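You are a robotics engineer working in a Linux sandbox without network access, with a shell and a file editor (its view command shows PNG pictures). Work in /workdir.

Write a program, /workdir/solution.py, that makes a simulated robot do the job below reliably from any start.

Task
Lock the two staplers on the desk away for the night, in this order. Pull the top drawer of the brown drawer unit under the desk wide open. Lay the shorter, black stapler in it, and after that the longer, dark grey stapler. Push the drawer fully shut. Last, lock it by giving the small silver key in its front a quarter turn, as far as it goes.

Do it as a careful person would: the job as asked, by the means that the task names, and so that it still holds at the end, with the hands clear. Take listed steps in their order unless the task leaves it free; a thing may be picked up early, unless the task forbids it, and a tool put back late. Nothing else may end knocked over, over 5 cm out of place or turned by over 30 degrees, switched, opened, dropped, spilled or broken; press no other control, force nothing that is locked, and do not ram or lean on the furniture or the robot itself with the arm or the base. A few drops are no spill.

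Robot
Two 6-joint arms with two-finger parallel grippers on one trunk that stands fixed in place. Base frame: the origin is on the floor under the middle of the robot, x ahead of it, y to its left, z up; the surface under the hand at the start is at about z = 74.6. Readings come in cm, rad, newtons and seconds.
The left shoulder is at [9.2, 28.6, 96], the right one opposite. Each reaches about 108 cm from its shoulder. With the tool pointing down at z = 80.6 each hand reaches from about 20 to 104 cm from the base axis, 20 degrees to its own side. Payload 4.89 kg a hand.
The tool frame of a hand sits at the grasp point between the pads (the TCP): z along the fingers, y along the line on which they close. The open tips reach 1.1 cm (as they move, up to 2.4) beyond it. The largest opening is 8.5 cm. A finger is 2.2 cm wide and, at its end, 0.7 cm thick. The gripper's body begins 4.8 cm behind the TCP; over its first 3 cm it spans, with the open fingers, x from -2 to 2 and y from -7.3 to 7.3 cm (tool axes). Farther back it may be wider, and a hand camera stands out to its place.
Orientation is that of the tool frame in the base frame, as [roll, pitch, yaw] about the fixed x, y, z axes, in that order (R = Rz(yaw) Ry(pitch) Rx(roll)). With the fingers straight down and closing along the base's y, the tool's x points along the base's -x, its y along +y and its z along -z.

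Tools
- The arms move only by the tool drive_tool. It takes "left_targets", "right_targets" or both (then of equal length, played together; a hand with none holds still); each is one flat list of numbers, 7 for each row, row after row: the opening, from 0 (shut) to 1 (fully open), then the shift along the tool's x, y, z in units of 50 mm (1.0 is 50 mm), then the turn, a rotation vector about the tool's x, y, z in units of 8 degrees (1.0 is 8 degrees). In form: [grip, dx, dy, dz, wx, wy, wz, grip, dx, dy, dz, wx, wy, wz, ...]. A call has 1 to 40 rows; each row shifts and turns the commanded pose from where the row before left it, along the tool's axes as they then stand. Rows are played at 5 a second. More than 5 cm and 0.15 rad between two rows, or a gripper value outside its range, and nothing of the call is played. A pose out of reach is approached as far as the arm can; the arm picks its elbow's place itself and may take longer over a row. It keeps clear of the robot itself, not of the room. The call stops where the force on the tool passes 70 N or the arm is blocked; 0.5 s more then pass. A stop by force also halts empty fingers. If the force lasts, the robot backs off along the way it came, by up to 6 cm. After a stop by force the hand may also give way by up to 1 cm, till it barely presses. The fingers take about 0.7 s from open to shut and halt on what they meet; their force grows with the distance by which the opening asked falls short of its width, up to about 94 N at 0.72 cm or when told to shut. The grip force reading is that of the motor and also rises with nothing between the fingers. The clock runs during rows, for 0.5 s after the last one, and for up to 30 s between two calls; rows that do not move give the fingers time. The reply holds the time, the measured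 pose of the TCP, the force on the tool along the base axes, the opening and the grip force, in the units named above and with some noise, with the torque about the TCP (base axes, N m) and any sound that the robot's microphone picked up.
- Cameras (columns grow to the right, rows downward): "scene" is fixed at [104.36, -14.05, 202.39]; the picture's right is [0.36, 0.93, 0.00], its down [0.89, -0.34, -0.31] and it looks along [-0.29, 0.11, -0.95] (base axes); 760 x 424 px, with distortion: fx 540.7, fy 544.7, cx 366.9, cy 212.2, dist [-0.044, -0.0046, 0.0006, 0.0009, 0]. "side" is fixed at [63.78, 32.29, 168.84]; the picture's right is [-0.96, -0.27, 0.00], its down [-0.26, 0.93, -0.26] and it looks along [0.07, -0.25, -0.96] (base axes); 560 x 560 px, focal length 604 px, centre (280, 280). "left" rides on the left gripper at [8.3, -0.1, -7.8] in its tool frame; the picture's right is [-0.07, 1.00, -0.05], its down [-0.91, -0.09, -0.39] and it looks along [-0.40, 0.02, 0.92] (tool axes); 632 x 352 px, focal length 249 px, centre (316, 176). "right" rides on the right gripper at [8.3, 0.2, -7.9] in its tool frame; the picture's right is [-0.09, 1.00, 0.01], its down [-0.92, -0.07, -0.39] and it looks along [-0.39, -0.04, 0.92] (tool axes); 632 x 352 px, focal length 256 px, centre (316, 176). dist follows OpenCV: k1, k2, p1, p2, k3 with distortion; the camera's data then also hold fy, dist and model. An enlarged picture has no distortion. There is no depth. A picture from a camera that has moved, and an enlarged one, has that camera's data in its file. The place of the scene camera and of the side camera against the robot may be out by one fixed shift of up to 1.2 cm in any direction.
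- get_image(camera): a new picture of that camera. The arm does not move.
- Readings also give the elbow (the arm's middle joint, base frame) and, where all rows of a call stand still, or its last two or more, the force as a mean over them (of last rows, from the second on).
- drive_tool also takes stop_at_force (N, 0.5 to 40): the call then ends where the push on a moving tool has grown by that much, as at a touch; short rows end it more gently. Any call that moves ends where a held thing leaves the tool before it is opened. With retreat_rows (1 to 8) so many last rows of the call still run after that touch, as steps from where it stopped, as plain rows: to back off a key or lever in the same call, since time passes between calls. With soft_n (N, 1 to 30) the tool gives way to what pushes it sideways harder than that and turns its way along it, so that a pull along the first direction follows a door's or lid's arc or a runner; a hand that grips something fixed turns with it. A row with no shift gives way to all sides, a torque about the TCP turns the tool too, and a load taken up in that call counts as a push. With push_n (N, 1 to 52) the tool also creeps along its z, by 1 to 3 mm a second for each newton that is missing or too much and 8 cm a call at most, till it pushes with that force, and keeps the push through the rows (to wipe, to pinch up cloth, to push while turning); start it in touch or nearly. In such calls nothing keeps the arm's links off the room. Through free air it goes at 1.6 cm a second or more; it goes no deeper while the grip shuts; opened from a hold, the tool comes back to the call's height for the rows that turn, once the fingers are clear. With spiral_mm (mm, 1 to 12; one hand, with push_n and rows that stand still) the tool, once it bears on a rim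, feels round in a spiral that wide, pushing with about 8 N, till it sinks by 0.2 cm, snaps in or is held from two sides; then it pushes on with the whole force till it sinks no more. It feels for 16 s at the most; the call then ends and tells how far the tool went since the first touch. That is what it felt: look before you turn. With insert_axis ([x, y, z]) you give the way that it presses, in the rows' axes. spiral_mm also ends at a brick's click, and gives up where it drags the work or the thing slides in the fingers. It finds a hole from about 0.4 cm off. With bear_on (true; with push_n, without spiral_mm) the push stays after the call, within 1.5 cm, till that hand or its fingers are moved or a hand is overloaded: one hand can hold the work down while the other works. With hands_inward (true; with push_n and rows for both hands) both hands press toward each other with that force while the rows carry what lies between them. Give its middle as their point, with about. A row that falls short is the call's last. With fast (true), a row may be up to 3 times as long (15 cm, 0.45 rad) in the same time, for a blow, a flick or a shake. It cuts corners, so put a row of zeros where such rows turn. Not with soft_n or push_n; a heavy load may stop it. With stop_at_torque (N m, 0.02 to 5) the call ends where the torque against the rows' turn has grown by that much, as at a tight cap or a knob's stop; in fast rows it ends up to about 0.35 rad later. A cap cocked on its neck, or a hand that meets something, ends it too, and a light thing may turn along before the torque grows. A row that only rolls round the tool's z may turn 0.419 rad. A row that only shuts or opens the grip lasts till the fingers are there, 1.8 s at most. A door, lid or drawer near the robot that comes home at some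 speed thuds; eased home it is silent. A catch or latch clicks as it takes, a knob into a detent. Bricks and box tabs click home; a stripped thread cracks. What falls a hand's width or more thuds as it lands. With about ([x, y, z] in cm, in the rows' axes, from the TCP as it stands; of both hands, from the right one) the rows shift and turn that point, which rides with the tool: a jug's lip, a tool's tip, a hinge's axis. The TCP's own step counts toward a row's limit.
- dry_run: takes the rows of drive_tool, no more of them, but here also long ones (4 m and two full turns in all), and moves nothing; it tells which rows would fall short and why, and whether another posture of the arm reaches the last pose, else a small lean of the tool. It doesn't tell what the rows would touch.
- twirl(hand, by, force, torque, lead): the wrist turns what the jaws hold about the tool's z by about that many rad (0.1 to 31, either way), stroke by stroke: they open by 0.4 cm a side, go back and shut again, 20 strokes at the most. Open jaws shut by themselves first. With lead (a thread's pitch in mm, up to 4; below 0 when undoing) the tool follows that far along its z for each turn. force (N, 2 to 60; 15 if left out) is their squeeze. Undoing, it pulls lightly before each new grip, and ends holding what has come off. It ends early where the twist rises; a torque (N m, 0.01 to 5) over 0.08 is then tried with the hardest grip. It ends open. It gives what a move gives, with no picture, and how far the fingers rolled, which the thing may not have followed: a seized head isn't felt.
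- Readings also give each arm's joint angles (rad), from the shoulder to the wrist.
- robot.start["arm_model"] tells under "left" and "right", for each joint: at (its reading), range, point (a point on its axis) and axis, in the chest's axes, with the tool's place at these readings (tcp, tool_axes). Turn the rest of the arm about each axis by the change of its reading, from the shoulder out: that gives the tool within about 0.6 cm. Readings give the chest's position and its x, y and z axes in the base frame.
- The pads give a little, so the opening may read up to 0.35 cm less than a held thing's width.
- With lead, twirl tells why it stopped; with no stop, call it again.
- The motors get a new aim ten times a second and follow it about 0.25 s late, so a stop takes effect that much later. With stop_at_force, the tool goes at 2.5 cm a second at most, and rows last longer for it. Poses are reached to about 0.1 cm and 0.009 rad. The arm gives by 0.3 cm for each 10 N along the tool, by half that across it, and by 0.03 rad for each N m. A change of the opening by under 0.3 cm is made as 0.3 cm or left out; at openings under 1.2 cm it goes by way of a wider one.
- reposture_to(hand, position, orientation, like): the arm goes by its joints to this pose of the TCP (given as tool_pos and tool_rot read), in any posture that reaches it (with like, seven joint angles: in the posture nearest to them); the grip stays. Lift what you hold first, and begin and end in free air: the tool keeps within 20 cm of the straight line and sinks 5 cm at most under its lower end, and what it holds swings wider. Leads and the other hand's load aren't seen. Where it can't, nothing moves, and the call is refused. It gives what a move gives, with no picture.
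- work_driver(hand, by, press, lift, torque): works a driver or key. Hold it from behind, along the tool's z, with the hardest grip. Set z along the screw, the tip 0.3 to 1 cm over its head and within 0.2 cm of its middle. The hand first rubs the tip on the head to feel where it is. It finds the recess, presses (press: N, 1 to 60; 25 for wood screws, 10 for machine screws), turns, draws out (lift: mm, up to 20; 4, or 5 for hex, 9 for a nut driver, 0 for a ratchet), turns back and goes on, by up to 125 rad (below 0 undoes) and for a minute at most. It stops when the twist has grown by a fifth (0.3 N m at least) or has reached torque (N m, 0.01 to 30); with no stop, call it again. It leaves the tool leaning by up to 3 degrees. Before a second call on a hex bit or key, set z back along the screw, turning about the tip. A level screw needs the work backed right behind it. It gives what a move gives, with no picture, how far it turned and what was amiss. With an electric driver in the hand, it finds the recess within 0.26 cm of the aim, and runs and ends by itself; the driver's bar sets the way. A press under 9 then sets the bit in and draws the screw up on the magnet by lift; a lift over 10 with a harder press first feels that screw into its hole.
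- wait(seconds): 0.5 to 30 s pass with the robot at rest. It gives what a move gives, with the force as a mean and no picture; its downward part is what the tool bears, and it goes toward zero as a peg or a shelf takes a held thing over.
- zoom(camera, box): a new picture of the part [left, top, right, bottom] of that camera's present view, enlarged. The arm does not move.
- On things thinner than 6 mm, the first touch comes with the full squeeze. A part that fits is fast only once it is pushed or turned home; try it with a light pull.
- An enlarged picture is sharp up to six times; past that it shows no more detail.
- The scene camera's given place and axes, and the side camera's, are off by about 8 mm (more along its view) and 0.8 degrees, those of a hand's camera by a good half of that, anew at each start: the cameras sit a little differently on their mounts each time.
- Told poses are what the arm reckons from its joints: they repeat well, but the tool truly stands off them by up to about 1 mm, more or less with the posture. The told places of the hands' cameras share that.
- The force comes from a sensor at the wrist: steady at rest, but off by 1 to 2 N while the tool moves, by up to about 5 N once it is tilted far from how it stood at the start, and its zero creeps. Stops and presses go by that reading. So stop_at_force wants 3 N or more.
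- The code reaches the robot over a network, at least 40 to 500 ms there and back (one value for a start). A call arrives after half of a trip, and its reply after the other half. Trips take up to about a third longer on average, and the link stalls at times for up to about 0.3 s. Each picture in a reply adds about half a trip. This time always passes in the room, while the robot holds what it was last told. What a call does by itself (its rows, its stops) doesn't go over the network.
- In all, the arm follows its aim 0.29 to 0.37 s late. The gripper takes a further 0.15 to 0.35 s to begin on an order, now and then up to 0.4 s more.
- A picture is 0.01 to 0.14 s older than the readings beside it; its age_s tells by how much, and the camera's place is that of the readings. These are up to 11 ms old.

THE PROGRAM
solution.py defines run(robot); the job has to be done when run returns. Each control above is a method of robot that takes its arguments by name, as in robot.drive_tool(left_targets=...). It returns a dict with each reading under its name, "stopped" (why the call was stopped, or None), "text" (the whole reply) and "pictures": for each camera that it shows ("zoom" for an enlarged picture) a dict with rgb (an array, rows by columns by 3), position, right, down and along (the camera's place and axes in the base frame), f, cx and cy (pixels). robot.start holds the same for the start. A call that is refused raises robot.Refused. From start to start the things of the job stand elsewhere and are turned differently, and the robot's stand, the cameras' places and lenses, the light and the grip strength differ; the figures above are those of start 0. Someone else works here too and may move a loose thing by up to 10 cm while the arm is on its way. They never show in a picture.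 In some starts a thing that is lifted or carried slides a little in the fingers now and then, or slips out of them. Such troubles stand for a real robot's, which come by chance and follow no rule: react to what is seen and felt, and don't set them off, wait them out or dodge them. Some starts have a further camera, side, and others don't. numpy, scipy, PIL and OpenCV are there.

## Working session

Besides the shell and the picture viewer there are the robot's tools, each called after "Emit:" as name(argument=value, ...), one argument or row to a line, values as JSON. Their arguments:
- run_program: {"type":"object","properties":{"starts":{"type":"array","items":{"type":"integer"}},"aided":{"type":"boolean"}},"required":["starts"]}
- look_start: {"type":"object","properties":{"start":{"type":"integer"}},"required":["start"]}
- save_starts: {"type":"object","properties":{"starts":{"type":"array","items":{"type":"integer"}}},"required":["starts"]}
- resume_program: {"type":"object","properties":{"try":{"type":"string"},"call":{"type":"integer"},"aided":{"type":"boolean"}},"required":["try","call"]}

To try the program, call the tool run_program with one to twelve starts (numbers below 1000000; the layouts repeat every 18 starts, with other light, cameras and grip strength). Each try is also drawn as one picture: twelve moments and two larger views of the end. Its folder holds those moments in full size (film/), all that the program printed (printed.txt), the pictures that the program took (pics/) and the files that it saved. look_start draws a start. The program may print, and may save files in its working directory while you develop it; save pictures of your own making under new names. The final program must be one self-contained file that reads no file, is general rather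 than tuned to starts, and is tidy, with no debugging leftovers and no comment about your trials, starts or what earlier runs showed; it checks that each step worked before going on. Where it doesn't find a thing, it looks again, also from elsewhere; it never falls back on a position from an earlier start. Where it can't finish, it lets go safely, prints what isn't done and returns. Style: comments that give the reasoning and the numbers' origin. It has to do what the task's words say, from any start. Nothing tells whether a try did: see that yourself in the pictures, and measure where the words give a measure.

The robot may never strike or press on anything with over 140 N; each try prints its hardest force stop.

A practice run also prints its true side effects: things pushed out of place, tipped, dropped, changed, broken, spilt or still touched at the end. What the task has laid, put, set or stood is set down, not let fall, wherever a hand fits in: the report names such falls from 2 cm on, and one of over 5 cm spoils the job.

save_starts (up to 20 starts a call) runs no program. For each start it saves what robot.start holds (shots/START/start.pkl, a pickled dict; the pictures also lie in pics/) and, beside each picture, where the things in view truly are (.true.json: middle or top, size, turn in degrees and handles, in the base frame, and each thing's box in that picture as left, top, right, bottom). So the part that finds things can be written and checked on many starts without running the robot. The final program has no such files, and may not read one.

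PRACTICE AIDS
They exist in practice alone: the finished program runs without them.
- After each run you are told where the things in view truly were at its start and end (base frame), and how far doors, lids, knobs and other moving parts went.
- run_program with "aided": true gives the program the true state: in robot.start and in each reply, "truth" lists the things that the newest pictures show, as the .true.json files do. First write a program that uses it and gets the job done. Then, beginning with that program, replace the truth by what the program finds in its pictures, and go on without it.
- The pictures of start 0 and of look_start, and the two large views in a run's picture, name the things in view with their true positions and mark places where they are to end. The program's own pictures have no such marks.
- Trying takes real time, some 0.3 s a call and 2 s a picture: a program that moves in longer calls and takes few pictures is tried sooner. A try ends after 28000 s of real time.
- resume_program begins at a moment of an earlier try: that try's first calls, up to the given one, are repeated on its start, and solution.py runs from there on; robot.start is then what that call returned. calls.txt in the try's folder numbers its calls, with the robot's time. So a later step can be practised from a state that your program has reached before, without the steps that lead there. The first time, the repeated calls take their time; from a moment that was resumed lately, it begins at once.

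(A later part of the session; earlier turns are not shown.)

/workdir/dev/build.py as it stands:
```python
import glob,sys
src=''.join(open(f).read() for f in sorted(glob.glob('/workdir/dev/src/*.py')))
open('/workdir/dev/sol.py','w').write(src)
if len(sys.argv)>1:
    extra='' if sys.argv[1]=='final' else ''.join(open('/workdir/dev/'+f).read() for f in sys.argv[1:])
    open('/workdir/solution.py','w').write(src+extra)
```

```bash
cd /workdir/dev; python3 build.py final; for d in $(ls -d ../runs/* | tail -2); do echo $d; grep -h "open.slide\|park" $d/log.txt | cut -c1-180; done
```

```text
../runs/021_start12
11.5 survey.park.overhead.go.travel r 25 p [-17.64 124.98  45.25] F [-0.6 -0.2  0.2] M [ 0.04 -0.1   0.01] w 8.52 
31.9 open.slide.move l 9 p [ 3.38 -0.04  0.42] F [-3.1 -0.3 -5. ] M [-0.22 -0.76  0.64] w 1.48 
36.7 open.slide.move l 20 p [32.88 -0.11  0.39] F [-5.4  6.1 -5.2] M [-0.36  0.44  0.01] w 1.44 
39.1 open.slide.move l 21 p [34.19 -0.09  0.39] F [-0.1  3.8 -4.5] M [-0.15  0.57 -0.01] w 1.44 stopped in row 9 (left hand): the force on the tool changed by as much as was asked;
41.3 open.slide.move l 7 p [35.23 -0.09  0.36] F [-6.1  0.4 -3.3] M [0.16 0.41 1.  ] w 1.4 
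66.6 _stow2.stow.aim.plan.park.overhead.go.travel l 23 p [20.93 -0.07 45.4 ] F [0.2 0.1 0.8] M [-0.01  0.    0.01] w 8.52 
86.5 _stow2.stow.aim.plan.park.overhead.go.travel r 39 p [-16.12 124.96  45.03] F [-0.5 -0.4  0.4] M [ 0.04 -0.09 -0.02] w 8.52 
100.2 _stow2.stow.aim.plan.park.overhead.go.travel l 23 p [20.97 -0.2  45.23] F [ 0.1 -0.   0.1] M [-0.01  0.   -0.03] w 8.52 
119.8 _stow2.stow.aim.plan.park.overhead.go.travel r 39 p [-16.46 125.    45.06] F [-0.6 -0.2  0.7] M [ 0.04 -0.08 -0.01] w 8.52 
133.6 _stow2.stow.aim.plan.park.overhead.go.travel l 23 p [21.07  0.11 45.29] F [ 0.1 -0.1  0.2] M [ 0.01 -0.01 -0.05] w 8.52 
172.7 _stow2.stow.aim.plan.park.overhead.go.travel r 29 p [-16.03 125.01  45.19] F [-0.4 -0.3  0.1] M [ 0.04 -0.06 -0.01] w 5.68 
223.3 _stow2.look_in_drawer.park.overhead.go.travel l 11 p [21.07 -0.06 45.26] F [ 0.1 -0.  -0.1] M [ 0.01  0.01 -0.05] w 8.52 
275.1 _stow2.look_in_drawer.park.overhead.go.travel l 11 p [21.02 -0.02 45.3 ] F [0.5 0.3 0.3] M [-0.05  0.04 -0.03] w 8.48 
../runs/021_start3
10.0 survey.park.overhead.go.travel r 25 p [-24.6  124.97  45.36] F [ 0.3 -0.7 -1.6] M [0.1  0.04 0.  ] w 8.53 
28.7 open.slide.move l 9 p [3.31 0.04 0.46] F [-4.  -0.4 -0.1] M [-0.01 -0.01 -0.35] w 1.49 
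33.4 open.slide.move l 20 p [32.93  0.08  0.49] F [-4.6 -2.4 -6. ] M [-0.13  0.02  0.46] w 1.49 
37.8 open.slide.move l 21 p [36.06  0.05  0.49] F [-2.5 -0.   0.4] M [ 0.05 -0.23  0.1 ] w 1.49 stopped in row 19 (left hand): the force on the tool changed by as much as was asked
130.6 _stow2.look_in_drawer.park.overhead.go.travel l 22 p [21.07 -0.02 45.31] F [-0.1  0.8 -0.2] M [-0.13 -0.   -0.01] w 8.53 
141.3 _stow2.stow.aim.plan.park.overhead.go.travel r 19 p [-24.2  125.01  45.25] F [ 0.3 -1.1 -1.2] M [0.17 0.03 0.  ] w 8.53 
176.1 _stow2.stow.aim.plan.park.overhead.go.travel r 30 p [-23.78 124.92  45.46] F [-0.3 -1.1 -1.7] M [ 0.18 -0.05  0.01] w 6.45 
215.8 _stow2.stow.look_in_drawer.park.overhead.go.travel l 7 p [21.01 -0.01 45.29] F [-1.3  0.4 -0.2] M [-0.08 -0.18  0.01] w 8.53 
```

Emit:
run_program(
  starts=[9201,9202,9203,9204,9205,9206,9207,9208,9209],
)

```text
start 9201: the program ran to its end; ended at 366 s after 149 calls; force stops 0; side effects: none; picture: runs/022_start9201/film.png
truly, at the start (base frame, cm): top drawer middle [105.5, 11.2, 50.2], slid to 0.0 (shut 0.0, open 35.0); black stapler middle [51.8, -30.9, 77.1], turned 103.0 degrees; grey stapler middle [44.3, -52.7, 77.1], turned -36.0 degrees; drawer key middle [82.7, 11.8, 58.4], turned to 0.0 degrees (shut 0.0, open 90.0); black stapler lever middle [51.4, -31.0, 79.7], turned to -0.0 degrees (shut 0.0, open 12.0); black stapler magazine middle [52.1, -30.8, 78.7], turned to 0.0 degrees (shut 0.0, open 8.0); black stapler tray middle [50.7, -31.2, 78.2], slid to 0.02 (shut 0.0, open 8.2); grey stapler lever middle [44.7, -52.1, 79.9], turned to -0.0 degrees (shut 0.0, open 10.0); grey stapler tray middle [45.0, -51.8, 78.2], slid to 0.02 (shut 0.0, open 8.2); invoice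 bottom sheet middle [75.2, -51.8, 75.5], its own corners [[71.9, -39.4, 75.5], [62.4, -50.8, 75.5], [78.6, -64.2, 75.5], [88.1, -52.8, 75.5]], 100% lying open; invoice top sheet middle [75.7, -51.7, 75.5], its own corners [[72.7, -39.3, 75.5], [63.0, -50.4, 75.5], [78.8, -64.2, 75.5], [88.5, -53.0, 75.5]], 100% lying open; grey stapler magazine middle [44.1, -53.0, 78.7], turned to 0.0 degrees (shut 0.0, open 6.0)
truly, at the end (base frame, cm): top drawer middle [105.5, 11.2, 50.2], slid to 0.0 (shut 0.0, open 35.0); black stapler middle [107.7, 14.2, 49.1], turned -173.0 degrees; grey stapler middle [101.2, 7.6, 49.1], turned 46.0 degrees; drawer key middle [82.6, 11.8, 58.3], turned to 90.0 degrees (shut 0.0, open 90.0); letter scale tare button middle [25.1, -92.5, 77.4], slid to -0.0 (shut 0.0, open 0.2); binder clip middle [18.9, -98.3, 76.4], turned -114.0 degrees; letter scale middle [35.1, -94.5, 76.4], turned -134.0 degrees; pen middle [11.9, -105.5, 76.0], turned -126.0 degrees; delivery note middle [48.6, -79.8, 75.5], its own corners [[45.1, -67.4, 75.5], [35.8, -78.9, 75.5], [52.1, -92.1, 75.5], [61.4, -80.6, 75.5]], 100% lying open; marker pen middle [13.4, -109.7, 76.4], turned -138.0 degrees; crumpled paper ball middle [33.6, -110.5, 77.4], turned -134.0 degrees; lock bar middle [83.4, 8.1, 37.8], slid to 0.47 (shut 0.0, open 0.6); eraser middle [46.6, -107.0, 76.1], turned -119.0 degrees; grey stapler lever middle [100.6, 8.2, 51.9], turned to -0.0 degrees (shut 0.0, open 10.0); grey stapler tray middle [100.3, 8.4, 50.2], slid to 0.02 (shut 0.0, open 8.2)
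truly, parts that move: top drawer slides from 0 (shut) to 350 (open) mm: 0 at the start, 0 to 350 on the way, 0 at the end; drawer key turns from 0 (shut) to 90 (open) degrees: 0 at the start, 0 to 90 on the way, 90 at the end; black stapler lever turns from 0 (shut) to 12 (open) degrees: -0 at the start, -0 to -0 on the way, -0 at the end; black stapler magazine turns from 0 (shut) to 8 (open) degrees: 0 at the start, 0 to 0 on the way, 0 at the end; black stapler tray slides from 0 (shut) to 82 (open) mm: 0.2 at the start, 0 to 0.2 on the way, 0 at the end; grey stapler lever turns from 0 (shut) to 10 (open) degrees: -0 at the start, -0 to 1.1 on the way, -0 at the end; grey stapler tray slides from 0 (shut) to 82 (open) mm: 0.2 at the start, 0.2 to 0.2 on the way, 0.2 at the end; grey stapler magazine turns from 0 (shut) to 6 (open) degrees: 0 at the start, 0 to 1.1 on the way, 0 at the end
The black stapler has slipped out of the fingers: looking for it.
The grey stapler has slipped out of the fingers: looking for it.
Done: both staplers lie in the top drawer, which is shut and locked.

start 9202: the program ran to its end; ended at 205 s after 92 calls; force stops 0; side effects: none; picture: runs/022_start9202/film.png
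truly, at the start (base frame, cm): top drawer middle [76.1, 81.9, 50.4], slid to 0.0 (shut 0.0, open 35.0); black stapler middle [78.5, 33.9, 77.3], turned 81.0 degrees; grey stapler middle [67.3, 21.2, 77.3], turned -151.0 degrees; drawer key middle [57.9, 68.1, 58.6], turned to 0.0 degrees (shut 0.0, open 90.0); grey stapler lever middle [67.7, 20.6, 80.1], turned to -0.0 degrees (shut 0.0, open 10.0); grey stapler release button middle [63.9, 27.4, 77.3], slid to -0.0 (shut 0.0, open 0.3); black stapler lever middle [78.0, 34.0, 79.9], turned to -0.0 degrees (shut 0.0, open 12.0); black stapler tray middle [77.3, 34.1, 78.4], slid to 0.02 (shut 0.0, open 8.2); black stapler magazine middle [78.8, 33.8, 78.9], turned to 0.0 degrees (shut 0.0, open 8.0); order form bottom sheet middle [89.8, -5.0, 75.7], its own corners [[80.4, 3.8, 75.7], [78.4, -10.9, 75.7], [99.2, -13.7, 75.7], [101.2, 0.9, 75.7]], 100% lying open; order form top sheet middle [90.1, -4.6, 75.8], its own corners [[80.9, 4.4, 75.8], [78.6, -10.2, 75.8], [99.3, -13.6, 75.8], [101.7, 1.0, 75.8]], 100% lying open
truly, at the end (base frame, cm): top drawer middle [76.1, 81.9, 50.4], slid to 0.0 (shut 0.0, open 35.0); black stapler middle [76.5, 86.6, 49.3], turned 86.0 degrees; grey stapler middle [75.3, 76.7, 49.3], turned -94.0 degrees; drawer key middle [57.9, 68.1, 58.6], turned to 90.0 degrees (shut 0.0, open 90.0); grey stapler lever middle [76.0, 76.6, 52.1], turned to -0.0 degrees (shut 0.0, open 10.0); lock bar middle [60.9, 65.7, 38.0], slid to 0.47 (shut 0.0, open 0.6); black stapler lever middle [76.0, 86.6, 51.9], turned to -0.0 degrees (shut 0.0, open 12.0); letter scale tare button middle [78.4, -49.2, 77.6], slid to -0.0 (shut 0.0, open 0.2); black stapler tray middle [75.3, 86.6, 50.4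], slid to 0.02 (shut 0.0, open 8.2); binder clip middle [77.2, -57.7, 76.6], turned -75.0 degrees; black stapler magazine middle [76.8, 86.5, 50.9], turned to 0.0 degrees (shut 0.0, open 8.0)
truly, parts that move: top drawer slides from 0 (shut) to 350 (open) mm: 0 at the start, 0 to 350 on the way, 0 at the end; drawer key turns from 0 (shut) to 90 (open) degrees: 0 at the start, 0 to 90 on the way, 90 at the end; grey stapler lever turns from 0 (shut) to 10 (open) degrees: -0 at the start, -0 to -0 on the way, -0 at the end; grey stapler release button slides from 0 (shut) to 3 (open) mm: -0 at the start, -0 to -0 on the way, -0 at the end; black stapler lever turns from 0 (shut) to 12 (open) degrees: -0 at the start, -0 to 0.1 on the way, -0 at the end; black stapler tray slides from 0 (shut) to 82 (open) mm: 0.2 at the start, 0.2 to 0.2 on the way, 0.2 at the end; black stapler magazine turns from 0 (shut) to 8 (open) degrees: 0 at the start, 0 to 0.1 on the way, 0 at the end; middle drawer slides from 0 (shut) to 350 (open) mm: 0 at the start, 0 to 0 on the way, 0 at the end
Done: both staplers lie in the top drawer, which is shut and locked.

start 9203: the program ran to its end; ended at 275 s after 112 calls; force stops 0; side effects: none; picture: runs/022_start9203/film.png
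truly, at the start (base frame, cm): top drawer middle [110.5, 5.3, 48.9], slid to 0.0 (shut 0.0, open 35.0); black stapler middle [58.8, -28.1, 75.8], turned 13.0 degrees; grey stapler middle [65.6, -40.0, 75.8], turned 90.0 degrees; drawer key middle [87.8, 7.6, 57.1], turned to 0.0 degrees (shut 0.0, open 90.0); black stapler lever middle [58.7, -27.7, 78.4], turned to -0.0 degrees (shut 0.0, open 12.0); black stapler tray middle [58.6, -27.0, 76.9], slid to 0.02 (shut 0.0, open 8.2); grey stapler lever middle [64.8, -40.0, 78.6], turned to -0.0 degrees (shut 0.0, open 10.0); grey stapler magazine middle [65.9, -40.0, 77.4], turned to 0.0 degrees (shut 0.0, open 6.0); grey stapler tray middle [64.4, -40.0, 76.9], slid to 0.02 (shut 0.0, open 8.2); grey stapler release button middle [72.6, -40.0, 75.7], slid to -0.0 (shut 0.0, open 0.3); invoice bottom sheet middle [76.0, -55.4, 74.2], its own corners [[73.5, -42.8, 74.2], [63.3, -53.6, 74.2], [78.5, -68.0, 74.2], [88.7, -57.3, 74.2]], 100% lying open; invoice top sheet middle [76.5, -55.4, 74.3], its own corners [[74.3, -42.7, 74.3], [63.8, -53.2, 74.3], [78.7, -68.0, 74.3], [89.1, -57.6, 74.3]], 100% lying open
truly, at the end (base frame, cm): top drawer middle [110.5, 5.3, 48.9], slid to 0.0 (shut 0.0, open 35.0); black stapler middle [113.6, 8.6, 47.8], turned 42.0 degrees; grey stapler middle [106.3, 1.4, 47.8], turned 42.0 degrees; drawer key middle [87.7, 7.5, 57.1], turned to 90.0 degrees (shut 0.0, open 90.0); letter scale tare button middle [23.1, -92.5, 76.1], slid to -0.0 (shut 0.0, open 0.2); binder clip middle [16.5, -97.9, 75.0], turned -118.0 degrees; letter scale middle [33.0, -95.2, 75.1], turned -138.0 degrees; pen middle [9.1, -104.6, 74.7], turned -130.0 degrees; delivery note middle [47.5, -81.5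, 74.2], its own corners [[44.9, -68.9, 74.2], [34.8, -79.7, 74.2], [50.1, -94.0, 74.2], [60.2, -83.2, 74.2]], 100% lying open; marker pen middle [10.3, -108.9, 75.1], turned -142.0 degrees; crumpled paper ball middle [30.3, -111.1, 76.1], turned -138.0 degrees; lock bar middle [88.3, 3.8, 36.5], slid to 0.47 (shut 0.0, open 0.6); grey stapler lever middle [105.8, 2.0, 50.6], turned to -0.0 degrees (shut 0.0, open 10.0); eraser middle [43.6, -108.5, 75.3], turned -123.0 degrees
truly, parts that move: top drawer slides from 0 (shut) to 350 (open) mm: 0 at the start, 0 to 350 on the way, 0 at the end; drawer key turns from 0 (shut) to 90 (open) degrees: 0 at the start, 0 to 90 on the way, 90 at the end; black stapler lever turns from 0 (shut) to 12 (open) degrees: -0 at the start, -0 to -0 on the way, -0 at the end; black stapler tray slides from 0 (shut) to 82 (open) mm: 0.2 at the start, 0.2 to 0.2 on the way, 0.2 at the end; grey stapler lever turns from 0 (shut) to 10 (open) degrees: -0 at the start, -0 to -0 on the way, -0 at the end; grey stapler magazine turns from 0 (shut) to 6 (open) degrees: 0 at the start, 0 to 0 on the way, 0 at the end; grey stapler tray slides from 0 (shut) to 82 (open) mm: 0.2 at the start, 0.2 to 0.2 on the way, 0.2 at the end; grey stapler release button slides from 0 (shut) to 3 (open) mm: -0 at the start, -0 to -0 on the way, -0 at the end
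Done: both staplers lie in the top drawer, which is shut and locked.

start 9204: the program ran to its end; ended at 282 s after 153 calls; force stops 0; side effects: none; picture: runs/022_start9204/film.png
truly, at the start (base frame, cm): top drawer middle [118.1, 6.9, 49.1], slid to 0.0 (shut 0.0, open 35.0); black stapler middle [90.5, -13.1, 76.0], turned -89.0 degrees; grey stapler middle [59.1, -34.9, 76.0], turned 121.0 degrees; drawer key middle [95.3, 8.5, 57.3], turned to 0.0 degrees (shut 0.0, open 90.0); grey stapler lever middle [58.4, -35.3, 78.8], turned to -0.0 degrees (shut 0.0, open 10.0); black stapler release button middle [84.5, -13.2, 75.9], slid to -0.0 (shut 0.0, open 0.3); black stapler magazine middle [90.2, -13.1, 77.6], turned to 0.0 degrees (shut 0.0, open 8.0); black stapler lever middle [91.0, -13.1, 78.6], turned to -0.0 degrees (shut 0.0, open 12.0)
truly, at the end (base frame, cm): top drawer middle [118.1, 6.9, 49.1], slid to 0.0 (shut 0.0, open 35.0); black stapler middle [125.5, 4.6, 48.0], turned 83.0 degrees; grey stapler middle [115.8, 1.1, 48.0], turned -136.0 degrees; drawer key middle [95.3, 8.5, 57.3], turned to 90.0 degrees (shut 0.0, open 90.0); letter scale tare button middle [33.6, -93.4, 76.3], slid to -0.0 (shut 0.0, open 0.2); binder clip middle [27.1, -99.0, 75.2], turned -116.0 degrees; letter scale middle [43.5, -95.8, 75.3], turned -136.0 degrees; pen middle [19.9, -105.9, 74.9], turned -128.0 degrees; marker pen middle [21.2, -110.2, 75.3], turned -140.0 degrees; delivery note middle [57.6, -81.7, 74.4], its own corners [[54.6, -69.2, 74.4], [44.8, -80.3, 74.4], [60.6, -94.2, 74.4], [70.4, -83.1, 74.4]], 100% lying open
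truly, parts that move: top drawer slides from 0 (shut) to 350 (open) mm: 0 at the start, 0 to 350 on the way, 0 at the end; drawer key turns from 0 (shut) to 90 (open) degrees: 0 at the start, 0 to 90 on the way, 90 at the end; grey stapler lever turns from 0 (shut) to 10 (open) degrees: -0 at the start, -0 to 2.8 on the way, -0 at the end; black stapler release button slides from 0 (shut) to 3 (open) mm: -0 at the start, -0 to -0 on the way, -0 at the end; black stapler magazine turns from 0 (shut) to 8 (open) degrees: 0 at the start, 0 to 4.8 on the way, 0 at the end; black stapler lever turns from 0 (shut) to 12 (open) degrees: -0 at the start, -0 to 4.8 on the way, -0 at the end; middle drawer slides from 0 (shut) to 350 (open) mm: 0 at the start, 0 to 0 on the way, 0 at the end; black stapler tray slides from 0 (shut) to 82 (open) mm: 0.2 at the start, 0 to 0.2 on the way, 0.2 at the end
The black stapler has slid in the fingers: putting it down to grip it afresh.
The black stapler has slipped out of the fingers: looking for it.
The black stapler has slipped out of the fingers: looking for it.
Done: both staplers lie in the top drawer, which is shut and locked.

start 9205: the program ran to its end; ended at 231 s after 95 calls; force stops 0; side effects: none; picture: runs/022_start9205/film.png
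truly, at the start (base frame, cm): top drawer middle [113.0, -3.1, 48.7], slid to 0.0 (shut 0.0, open 35.0); black stapler middle [77.4, -34.2, 75.6], turned -144.0 degrees; grey stapler middle [54.4, -41.0, 75.6], turned -149.0 degrees; drawer key middle [90.4, 0.4, 57.0], turned to 0.0 degrees (shut 0.0, open 90.0); black stapler lever middle [77.6, -34.6, 78.2], turned to -0.0 degrees (shut 0.0, open 12.0); black stapler release button middle [73.9, -29.4, 75.6], slid to -0.0 (shut 0.0, open 0.3); grey stapler lever middle [54.8, -41.7, 78.4], turned to -0.0 degrees (shut 0.0, open 10.0); grey stapler release button middle [50.9, -35.0, 75.6], slid to -0.0 (shut 0.0, open 0.3); invoice bottom sheet middle [75.0, -61.8, 74.1], its own corners [[73.2, -49.1, 74.1], [62.4, -59.2, 74.1], [76.8, -74.5, 74.1], [87.6, -64.4, 74.1]], 100% lying open; invoice top sheet middle [75.5, -61.8, 74.1], its own corners [[74.1, -49.1, 74.1], [63.0, -58.9, 74.1], [77.0, -74.6, 74.1], [88.0, -64.7, 74.1]], 100% lying open
truly, at the end (base frame, cm): top drawer middle [113.0, -3.1, 48.7], slid to 0.0 (shut 0.0, open 35.0); black stapler middle [117.8, -2.3, 47.6], turned -141.0 degrees; drawer key middle [90.3, 0.4, 56.9], turned to 90.0 degrees (shut 0.0, open 90.0); letter scale tare button middle [20.1, -95.8, 75.9], slid to -0.0 (shut 0.0, open 0.2); binder clip middle [13.2, -100.8, 74.8], turned -121.0 degrees; letter scale middle [29.8, -99.1, 74.9], turned -141.0 degrees; pen middle [5.4, -107.1, 74.6], turned -133.0 degrees; marker pen middle [6.4, -111.5, 74.9], turned -145.0 degrees; delivery note middle [45.1, -86.2, 74.1], its own corners [[43.2, -73.5, 74.1], [32.5, -83.7, 74.1], [47.0, -98.9, 74.1], [57.7, -88.7, 74.1]], 100% lying open; crumpled paper ball middle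 [26.3, -114.8, 76.0], turned -141.0 degrees; lock bar middle [90.7, -3.4, 36.3], slid to 0.47 (shut 0.0, open 0.6)
truly, parts that move: top drawer slides from 0 (shut) to 350 (open) mm: 0 at the start, 0 to 350 on the way, 0 at the end; drawer key turns from 0 (shut) to 90 (open) degrees: 0 at the start, 0 to 90 on the way, 90 at the end; black stapler lever turns from 0 (shut) to 12 (open) degrees: -0 at the start, -0 to -0 on the way, -0 at the end; black stapler release button slides from 0 (shut) to 3 (open) mm: -0 at the start, -0 to -0 on the way, -0 at the end; grey stapler lever turns from 0 (shut) to 10 (open) degrees: -0 at the start, -0 to -0 on the way, -0 at the end; grey stapler release button slides from 0 (shut) to 3 (open) mm: -0 at the start, -0 to -0 on the way, -0 at the end; middle drawer slides from 0 (shut) to 350 (open) mm: 0 at the start, 0 to 0 on the way, 0 at the end; grey stapler magazine turns from 0 (shut) to 6 (open) degrees: 0 at the start, 0 to 0 on the way, 0 at the end
Done: both staplers lie in the top drawer, which is shut and locked.

start 9206: the program ran to its end; ended at 224 s after 97 calls; force stops 0; side effects: none; picture: runs/022_start9206/film.png
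truly, at the start (base frame, cm): top drawer middle [108.9, 21.9, 49.2], slid to 0.0 (shut 0.0, open 35.0); black stapler middle [77.3, -14.6, 76.2], turned 38.0 degrees; grey stapler middle [61.4, -27.6, 76.2], turned 13.0 degrees; drawer key middle [86.1, 21.3, 57.5], turned to 0.0 degrees (shut 0.0, open 90.0); grey stapler lever middle [61.2, -26.8, 78.9], turned to -0.0 degrees (shut 0.0, open 10.0); black stapler lever middle [77.0, -14.3, 78.7], turned to -0.0 degrees (shut 0.0, open 12.0); grey stapler tray middle [61.1, -26.5, 77.2], slid to 0.02 (shut 0.0, open 8.2); black stapler tray middle [76.6, -13.7, 77.2], slid to 0.02 (shut 0.0, open 8.2); black stapler magazine middle [77.4, -14.9, 77.7], turned to 0.0 degrees (shut 0.0, open 8.0)
truly, at the end (base frame, cm): top drawer middle [108.9, 21.9, 49.2], slid to 0.0 (shut 0.0, open 35.0); black stapler middle [111.4, 25.6, 48.2], turned 48.0 degrees; grey stapler middle [105.1, 17.9, 48.2], turned 49.0 degrees; drawer key middle [86.0, 21.3, 57.4], turned to 90.0 degrees (shut 0.0, open 90.0); letter scale tare button middle [33.9, -85.8, 76.5], slid to -0.0 (shut 0.0, open 0.2); binder clip middle [28.1, -91.8, 76.2], turned -29.0 degrees; letter scale middle [44.0, -87.3, 75.5], turned -131.0 degrees; pen middle [21.5, -99.5, 75.1], turned -123.0 degrees; delivery note middle [56.8, -71.9, 74.6], its own corners [[52.7, -59.7, 74.6], [44.0, -71.7, 74.6], [60.9, -84.1, 74.6], [69.7, -72.1, 74.6]], 100% lying open; marker pen middle [23.2, -103.6, 75.5], turned -135.0 degrees; crumpled paper ball middle [43.4, -103.4, 76.5], turned -131.0 degrees; grey stapler lever middle [104.5, 18.4, 50.9], turned to -0.0 degrees (shut 0.0, open 10.0)
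truly, parts that move: top drawer slides from 0 (shut) to 350 (open) mm: 0 at the start, 0 to 350 on the way, 0 at the end; drawer key turns from 0 (shut) to 90 (open) degrees: 0 at the start, 0 to 90 on the way, 90 at the end; grey stapler lever turns from 0 (shut) to 10 (open) degrees: -0 at the start, -0 to -0 on the way, -0 at the end; black stapler lever turns from 0 (shut) to 12 (open) degrees: -0 at the start, -0 to -0 on the way, -0 at the end; grey stapler tray slides from 0 (shut) to 82 (open) mm: 0.2 at the start, 0.2 to 0.2 on the way, 0.2 at the end; black stapler tray slides from 0 (shut) to 82 (open) mm: 0.2 at the start, 0.2 to 0.2 on the way, 0.2 at the end; black stapler magazine turns from 0 (shut) to 8 (open) degrees: 0 at the start, 0 to 0 on the way, 0 at the end; middle drawer slides from 0 (shut) to 350 (open) mm: 0 at the start, 0 to 0 on the way, 0 at the end
Done: both staplers lie in the top drawer, which is shut and locked.

start 9207: the program ran to its end; ended at 213 s after 94 calls; force stops 0; side effects: none; picture: runs/022_start9207/film.png
truly, at the start (base frame, cm): top drawer middle [76.3, 80.5, 49.9], slid to 0.0 (shut 0.0, open 35.0); black stapler middle [73.1, 50.2, 76.8], turned -9.0 degrees; grey stapler middle [63.4, 13.2, 76.8], turned -142.0 degrees; drawer key middle [58.7, 65.9, 58.1], turned to 0.0 degrees (shut 0.0, open 90.0); grey stapler lever middle [63.9, 12.6, 79.6], turned to -0.0 degrees (shut 0.0, open 10.0); grey stapler release button middle [59.1, 18.7, 76.8], slid to -0.0 (shut 0.0, open 0.3); black stapler lever middle [73.2, 50.6, 79.4], turned to -0.0 degrees (shut 0.0, open 12.0); black stapler magazine middle [73.0, 49.9, 78.4], turned to 0.0 degrees (shut 0.0, open 8.0); black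 stapler tray middle [73.3, 51.3, 77.9], slid to 0.02 (shut 0.0, open 8.2); black stapler release button middle [72.1, 44.3, 76.8], slid to -0.0 (shut 0.0, open 0.3)
truly, at the end (base frame, cm): top drawer middle [76.3, 80.5, 49.9], slid to 0.0 (shut 0.0, open 35.0); black stapler middle [76.2, 84.9, 48.8], turned 88.0 degrees; grey stapler middle [75.1, 74.8, 48.8], turned -93.0 degrees; drawer key middle [58.7, 65.8, 58.1], turned to 90.0 degrees (shut 0.0, open 90.0); lock bar middle [61.7, 63.6, 37.5], slid to 0.47 (shut 0.0, open 0.6); grey stapler lever middle [75.8, 74.8, 51.6], turned to -0.0 degrees (shut 0.0, open 10.0); black stapler tray middle [75.0, 84.9, 49.9], slid to 0.02 (shut 0.0, open 8.2); black stapler lever middle [75.7, 84.9, 51.4], turned to -0.0 degrees (shut 0.0, open 12.0); black stapler magazine middle [76.5, 84.9, 50.4], turned to 0.0 degrees (shut 0.0, open 8.0); middle drawer middle [76.3, 80.5, 34.9], slid to 0.0 (shut 0.0, open 35.0)
truly, parts that move: top drawer slides from 0 (shut) to 350 (open) mm: 0 at the start, 0 to 350 on the way, 0 at the end; drawer key turns from 0 (shut) to 90 (open) degrees: 0 at the start, 0 to 90 on the way, 90 at the end; grey stapler lever turns from 0 (shut) to 10 (open) degrees: -0 at the start, -0 to -0 on the way, -0 at the end; grey stapler release button slides from 0 (shut) to 3 (open) mm: -0 at the start, -0 to -0 on the way, -0 at the end; black stapler lever turns from 0 (shut) to 12 (open) degrees: -0 at the start, -0 to -0 on the way, -0 at the end; black stapler magazine turns from 0 (shut) to 8 (open) degrees: 0 at the start, 0 to 0 on the way, 0 at the end; black stapler tray slides from 0 (shut) to 82 (open) mm: 0.2 at the start, 0.2 to 0.2 on the way, 0.2 at the end; black stapler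 release button slides from 0 (shut) to 3 (open) mm: -0 at the start, -0 to -0 on the way, -0 at the end
Done: both staplers lie in the top drawer, which is shut and locked.

start 9208: the program ran to its end; ended at 236 s after 94 calls; force stops 0; side effects: none; picture: runs/022_start9208/film.png
truly, at the start (base frame, cm): top drawer middle [102.8, 20.9, 49.0], slid to 0.0 (shut 0.0, open 35.0); black stapler middle [50.4, -35.7, 75.9], turned -136.0 degrees; grey stapler middle [63.2, -29.3, 75.9], turned 105.0 degrees; drawer key middle [80.0, 19.4, 57.2], turned to 0.0 degrees (shut 0.0, open 90.0); grey stapler lever middle [62.4, -29.5, 78.7], turned to -0.0 degrees (shut 0.0, open 10.0); grey stapler magazine middle [63.5, -29.2, 77.5], turned to 0.0 degrees (shut 0.0, open 6.0); grey stapler tray middle [62.1, -29.6, 77.0], slid to 0.02 (shut 0.0, open 8.2); black stapler release button middle [46.2, -31.4, 75.8], slid to -0.0 (shut 0.0, open 0.3); black stapler lever middle [50.7, -36.0, 78.5], turned to -0.0 degrees (shut 0.0, open 12.0); black stapler magazine middle [50.1, -35.5, 77.5], turned to 0.0 degrees (shut 0.0, open 8.0); black stapler tray middle [51.1, -36.5, 77.0], slid to 0.02 (shut 0.0, open 8.2)
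truly, at the end (base frame, cm): top drawer middle [102.8, 20.9, 49.0], slid to 0.0 (shut 0.0, open 35.0); black stapler middle [105.3, 24.7, 47.9], turned -129.0 degrees; grey stapler middle [99.1, 16.7, 47.9], turned 51.0 degrees; drawer key middle [80.0, 19.3, 57.1], turned to 90.0 degrees (shut 0.0, open 90.0); letter scale tare button middle [32.6, -89.9, 76.2], slid to -0.0 (shut 0.0, open 0.2); binder clip middle [26.9, -96.3, 75.1], turned -109.0 degrees; letter scale middle [42.7, -91.0, 75.2], turned -129.0 degrees; pen middle [20.7, -104.1, 74.8], turned -121.0 degrees; delivery note middle [54.8, -75.0, 74.3], its own corners [[50.2, -63.1, 74.3], [42.0, -75.4, 74.3], [59.5, -87.0, 74.3], [67.6, -74.7, 74.3]], 100% lying open; marker pen middle [22.6, -108.2, 75.2], turned -133.0 degrees; crumpled paper ball middle [42.7, -107.0, 76.2], turned -129.0 degrees; lock bar middle [81.2, 15.8, 36.6], slid to 0.47 (shut 0.0, open 0.6); grey stapler lever middle [98.5, 17.2, 50.7], turned to -0.0 degrees (shut 0.0, open 10.0); grey stapler tray middle [98.2, 17.4, 49.0], slid to 0.02 (shut 0.0, open 8.2)
truly, parts that move: top drawer slides from 0 (shut) to 350 (open) mm: 0 at the start, 0 to 350 on the way, 0 at the end; drawer key turns from 0 (shut) to 90 (open) degrees: 0 at the start, 0 to 90 on the way, 90 at the end; grey stapler lever turns from 0 (shut) to 10 (open) degrees: -0 at the start, -0 to -0 on the way, -0 at the end; grey stapler magazine turns from 0 (shut) to 6 (open) degrees: 0 at the start, 0 to 0 on the way, 0 at the end; grey stapler tray slides from 0 (shut) to 82 (open) mm: 0.2 at the start, 0.2 to 0.2 on the way, 0.2 at the end; black stapler release button slides from 0 (shut) to 3 (open) mm: -0 at the start, -0 to -0 on the way,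 -0 at the end; black stapler lever turns from 0 (shut) to 12 (open) degrees: -0 at the start, -0 to -0 on the way, -0 at the end; black stapler magazine turns from 0 (shut) to 8 (open) degrees: 0 at the start, 0 to 0 on the way, 0 at the end
Done: both staplers lie in the top drawer, which is shut and locked.

start 9209: the program ran to its end; ended at 336 s after 164 calls; force stops 0; side effects: none; picture: runs/022_start9209/film.png
truly, at the start (base frame, cm): top drawer middle [105.4, 6.8, 48.9], slid to 0.0 (shut 0.0, open 35.0); black stapler middle [84.1, -44.7, 75.9], turned 163.0 degrees; grey stapler middle [49.2, -48.2, 75.9], turned -24.0 degrees; drawer key middle [82.6, 8.0, 57.2], turned to 0.0 degrees (shut 0.0, open 90.0); black stapler release button middle [85.9, -39.0, 75.8], slid to -0.0 (shut 0.0, open 0.3); black stapler lever middle [84.0, -45.1, 78.5], turned to -0.0 degrees (shut 0.0, open 12.0); black stapler magazine middle [84.2, -44.4, 77.4], turned to 0.0 degrees (shut 0.0, open 8.0); grey stapler lever middle [49.6, -47.5, 78.7], turned to -0.0 degrees (shut 0.0, open 10.0); grey stapler tray middle [49.7, -47.2, 77.0], slid to 0.02 (shut 0.0, open 8.2); black stapler tray middle [83.8, -45.8, 77.0], slid to 0.02 (shut 0.0, open 8.2); grey stapler magazine middle [49.1, -48.5, 77.4], turned to 0.0 degrees (shut 0.0, open 6.0); invoice bottom sheet middle [73.6, -55.5, 74.3], its own corners [[70.5, -43.0, 74.3], [60.8, -54.2, 74.3], [76.7, -67.9, 74.3], [86.4, -56.8, 74.3]], 100% lying open; invoice top sheet middle [74.1, -55.4, 74.3], its own corners [[71.3, -42.8, 74.3], [61.3, -53.7, 74.3], [76.8, -67.9, 74.3], [86.8, -57.0, 74.3]], 100% lying open
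truly, at the end (base frame, cm): top drawer middle [105.4, 6.8, 48.9], slid to 0.0 (shut 0.0, open 35.0); black stapler middle [107.3, 3.0, 47.9], turned -114.0 degrees; grey stapler middle [102.0, 13.7, 47.9], turned 120.0 degrees; drawer key middle [82.6, 8.0, 57.1], turned to 90.0 degrees (shut 0.0, open 90.0); letter scale tare button middle [22.4, -94.8, 76.2], slid to -0.0 (shut 0.0, open 0.2); binder clip middle [16.0, -100.5, 75.1], turned -116.0 degrees; letter scale middle [32.3, -97.1, 75.2], turned -136.0 degrees; pen middle [8.9, -107.5, 74.8], turned -128.0 degrees; delivery note middle [46.3, -82.7, 74.3], its own corners [[43.1, -70.3, 74.3], [33.5, -81.5, 74.3], [49.4, -95.2, 74.3], [59.1, -83.9, 74.3]], 100% lying open; marker pen middle [10.3, -111.7, 75.2], turned -140.0 degrees; crumpled paper ball middle [30.4, -113.0, 76.2], turned -136.0 degrees; grey stapler lever middle [101.3, 13.3, 50.7], turned to -0.0 degrees (shut 0.0, open 10.0); eraser middle [43.5, -109.9, 74.9], turned -121.0 degrees
truly, parts that move: top drawer slides from 0 (shut) to 350 (open) mm: 0 at the start, 0 to 350 on the way, 0 at the end; drawer key turns from 0 (shut) to 90 (open) degrees: 0 at the start, 0 to 90 on the way, 90 at the end; black stapler release button slides from 0 (shut) to 3 (open) mm: -0 at the start, -0 to -0 on the way, -0 at the end; black stapler lever turns from 0 (shut) to 12 (open) degrees: -0 at the start, -0 to -0 on the way, -0 at the end; black stapler magazine turns from 0 (shut) to 8 (open) degrees: 0 at the start, 0 to 0 on the way, 0 at the end; grey stapler lever turns from 0 (shut) to 10 (open) degrees: -0 at the start, -0 to 2.2 on the way, -0 at the end; grey stapler tray slides from 0 (shut) to 82 (open) mm: 0.2 at the start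, 0 to 0.2 on the way, 0 at the end; black stapler tray slides from 0 (shut) to 82 (open) mm: 0.2 at the start, 0 to 0.2 on the way, 0 at the end
The black stapler has slipped out of the fingers: looking for it.
The grey stapler has slid in the fingers: putting it down to grip it afresh.
The grey stapler has slipped out of the fingers: looking for it.
The grey stapler has slipped out of the fingers: looking for it.
Done: both staplers lie in the top drawer, which is shut and locked.
```

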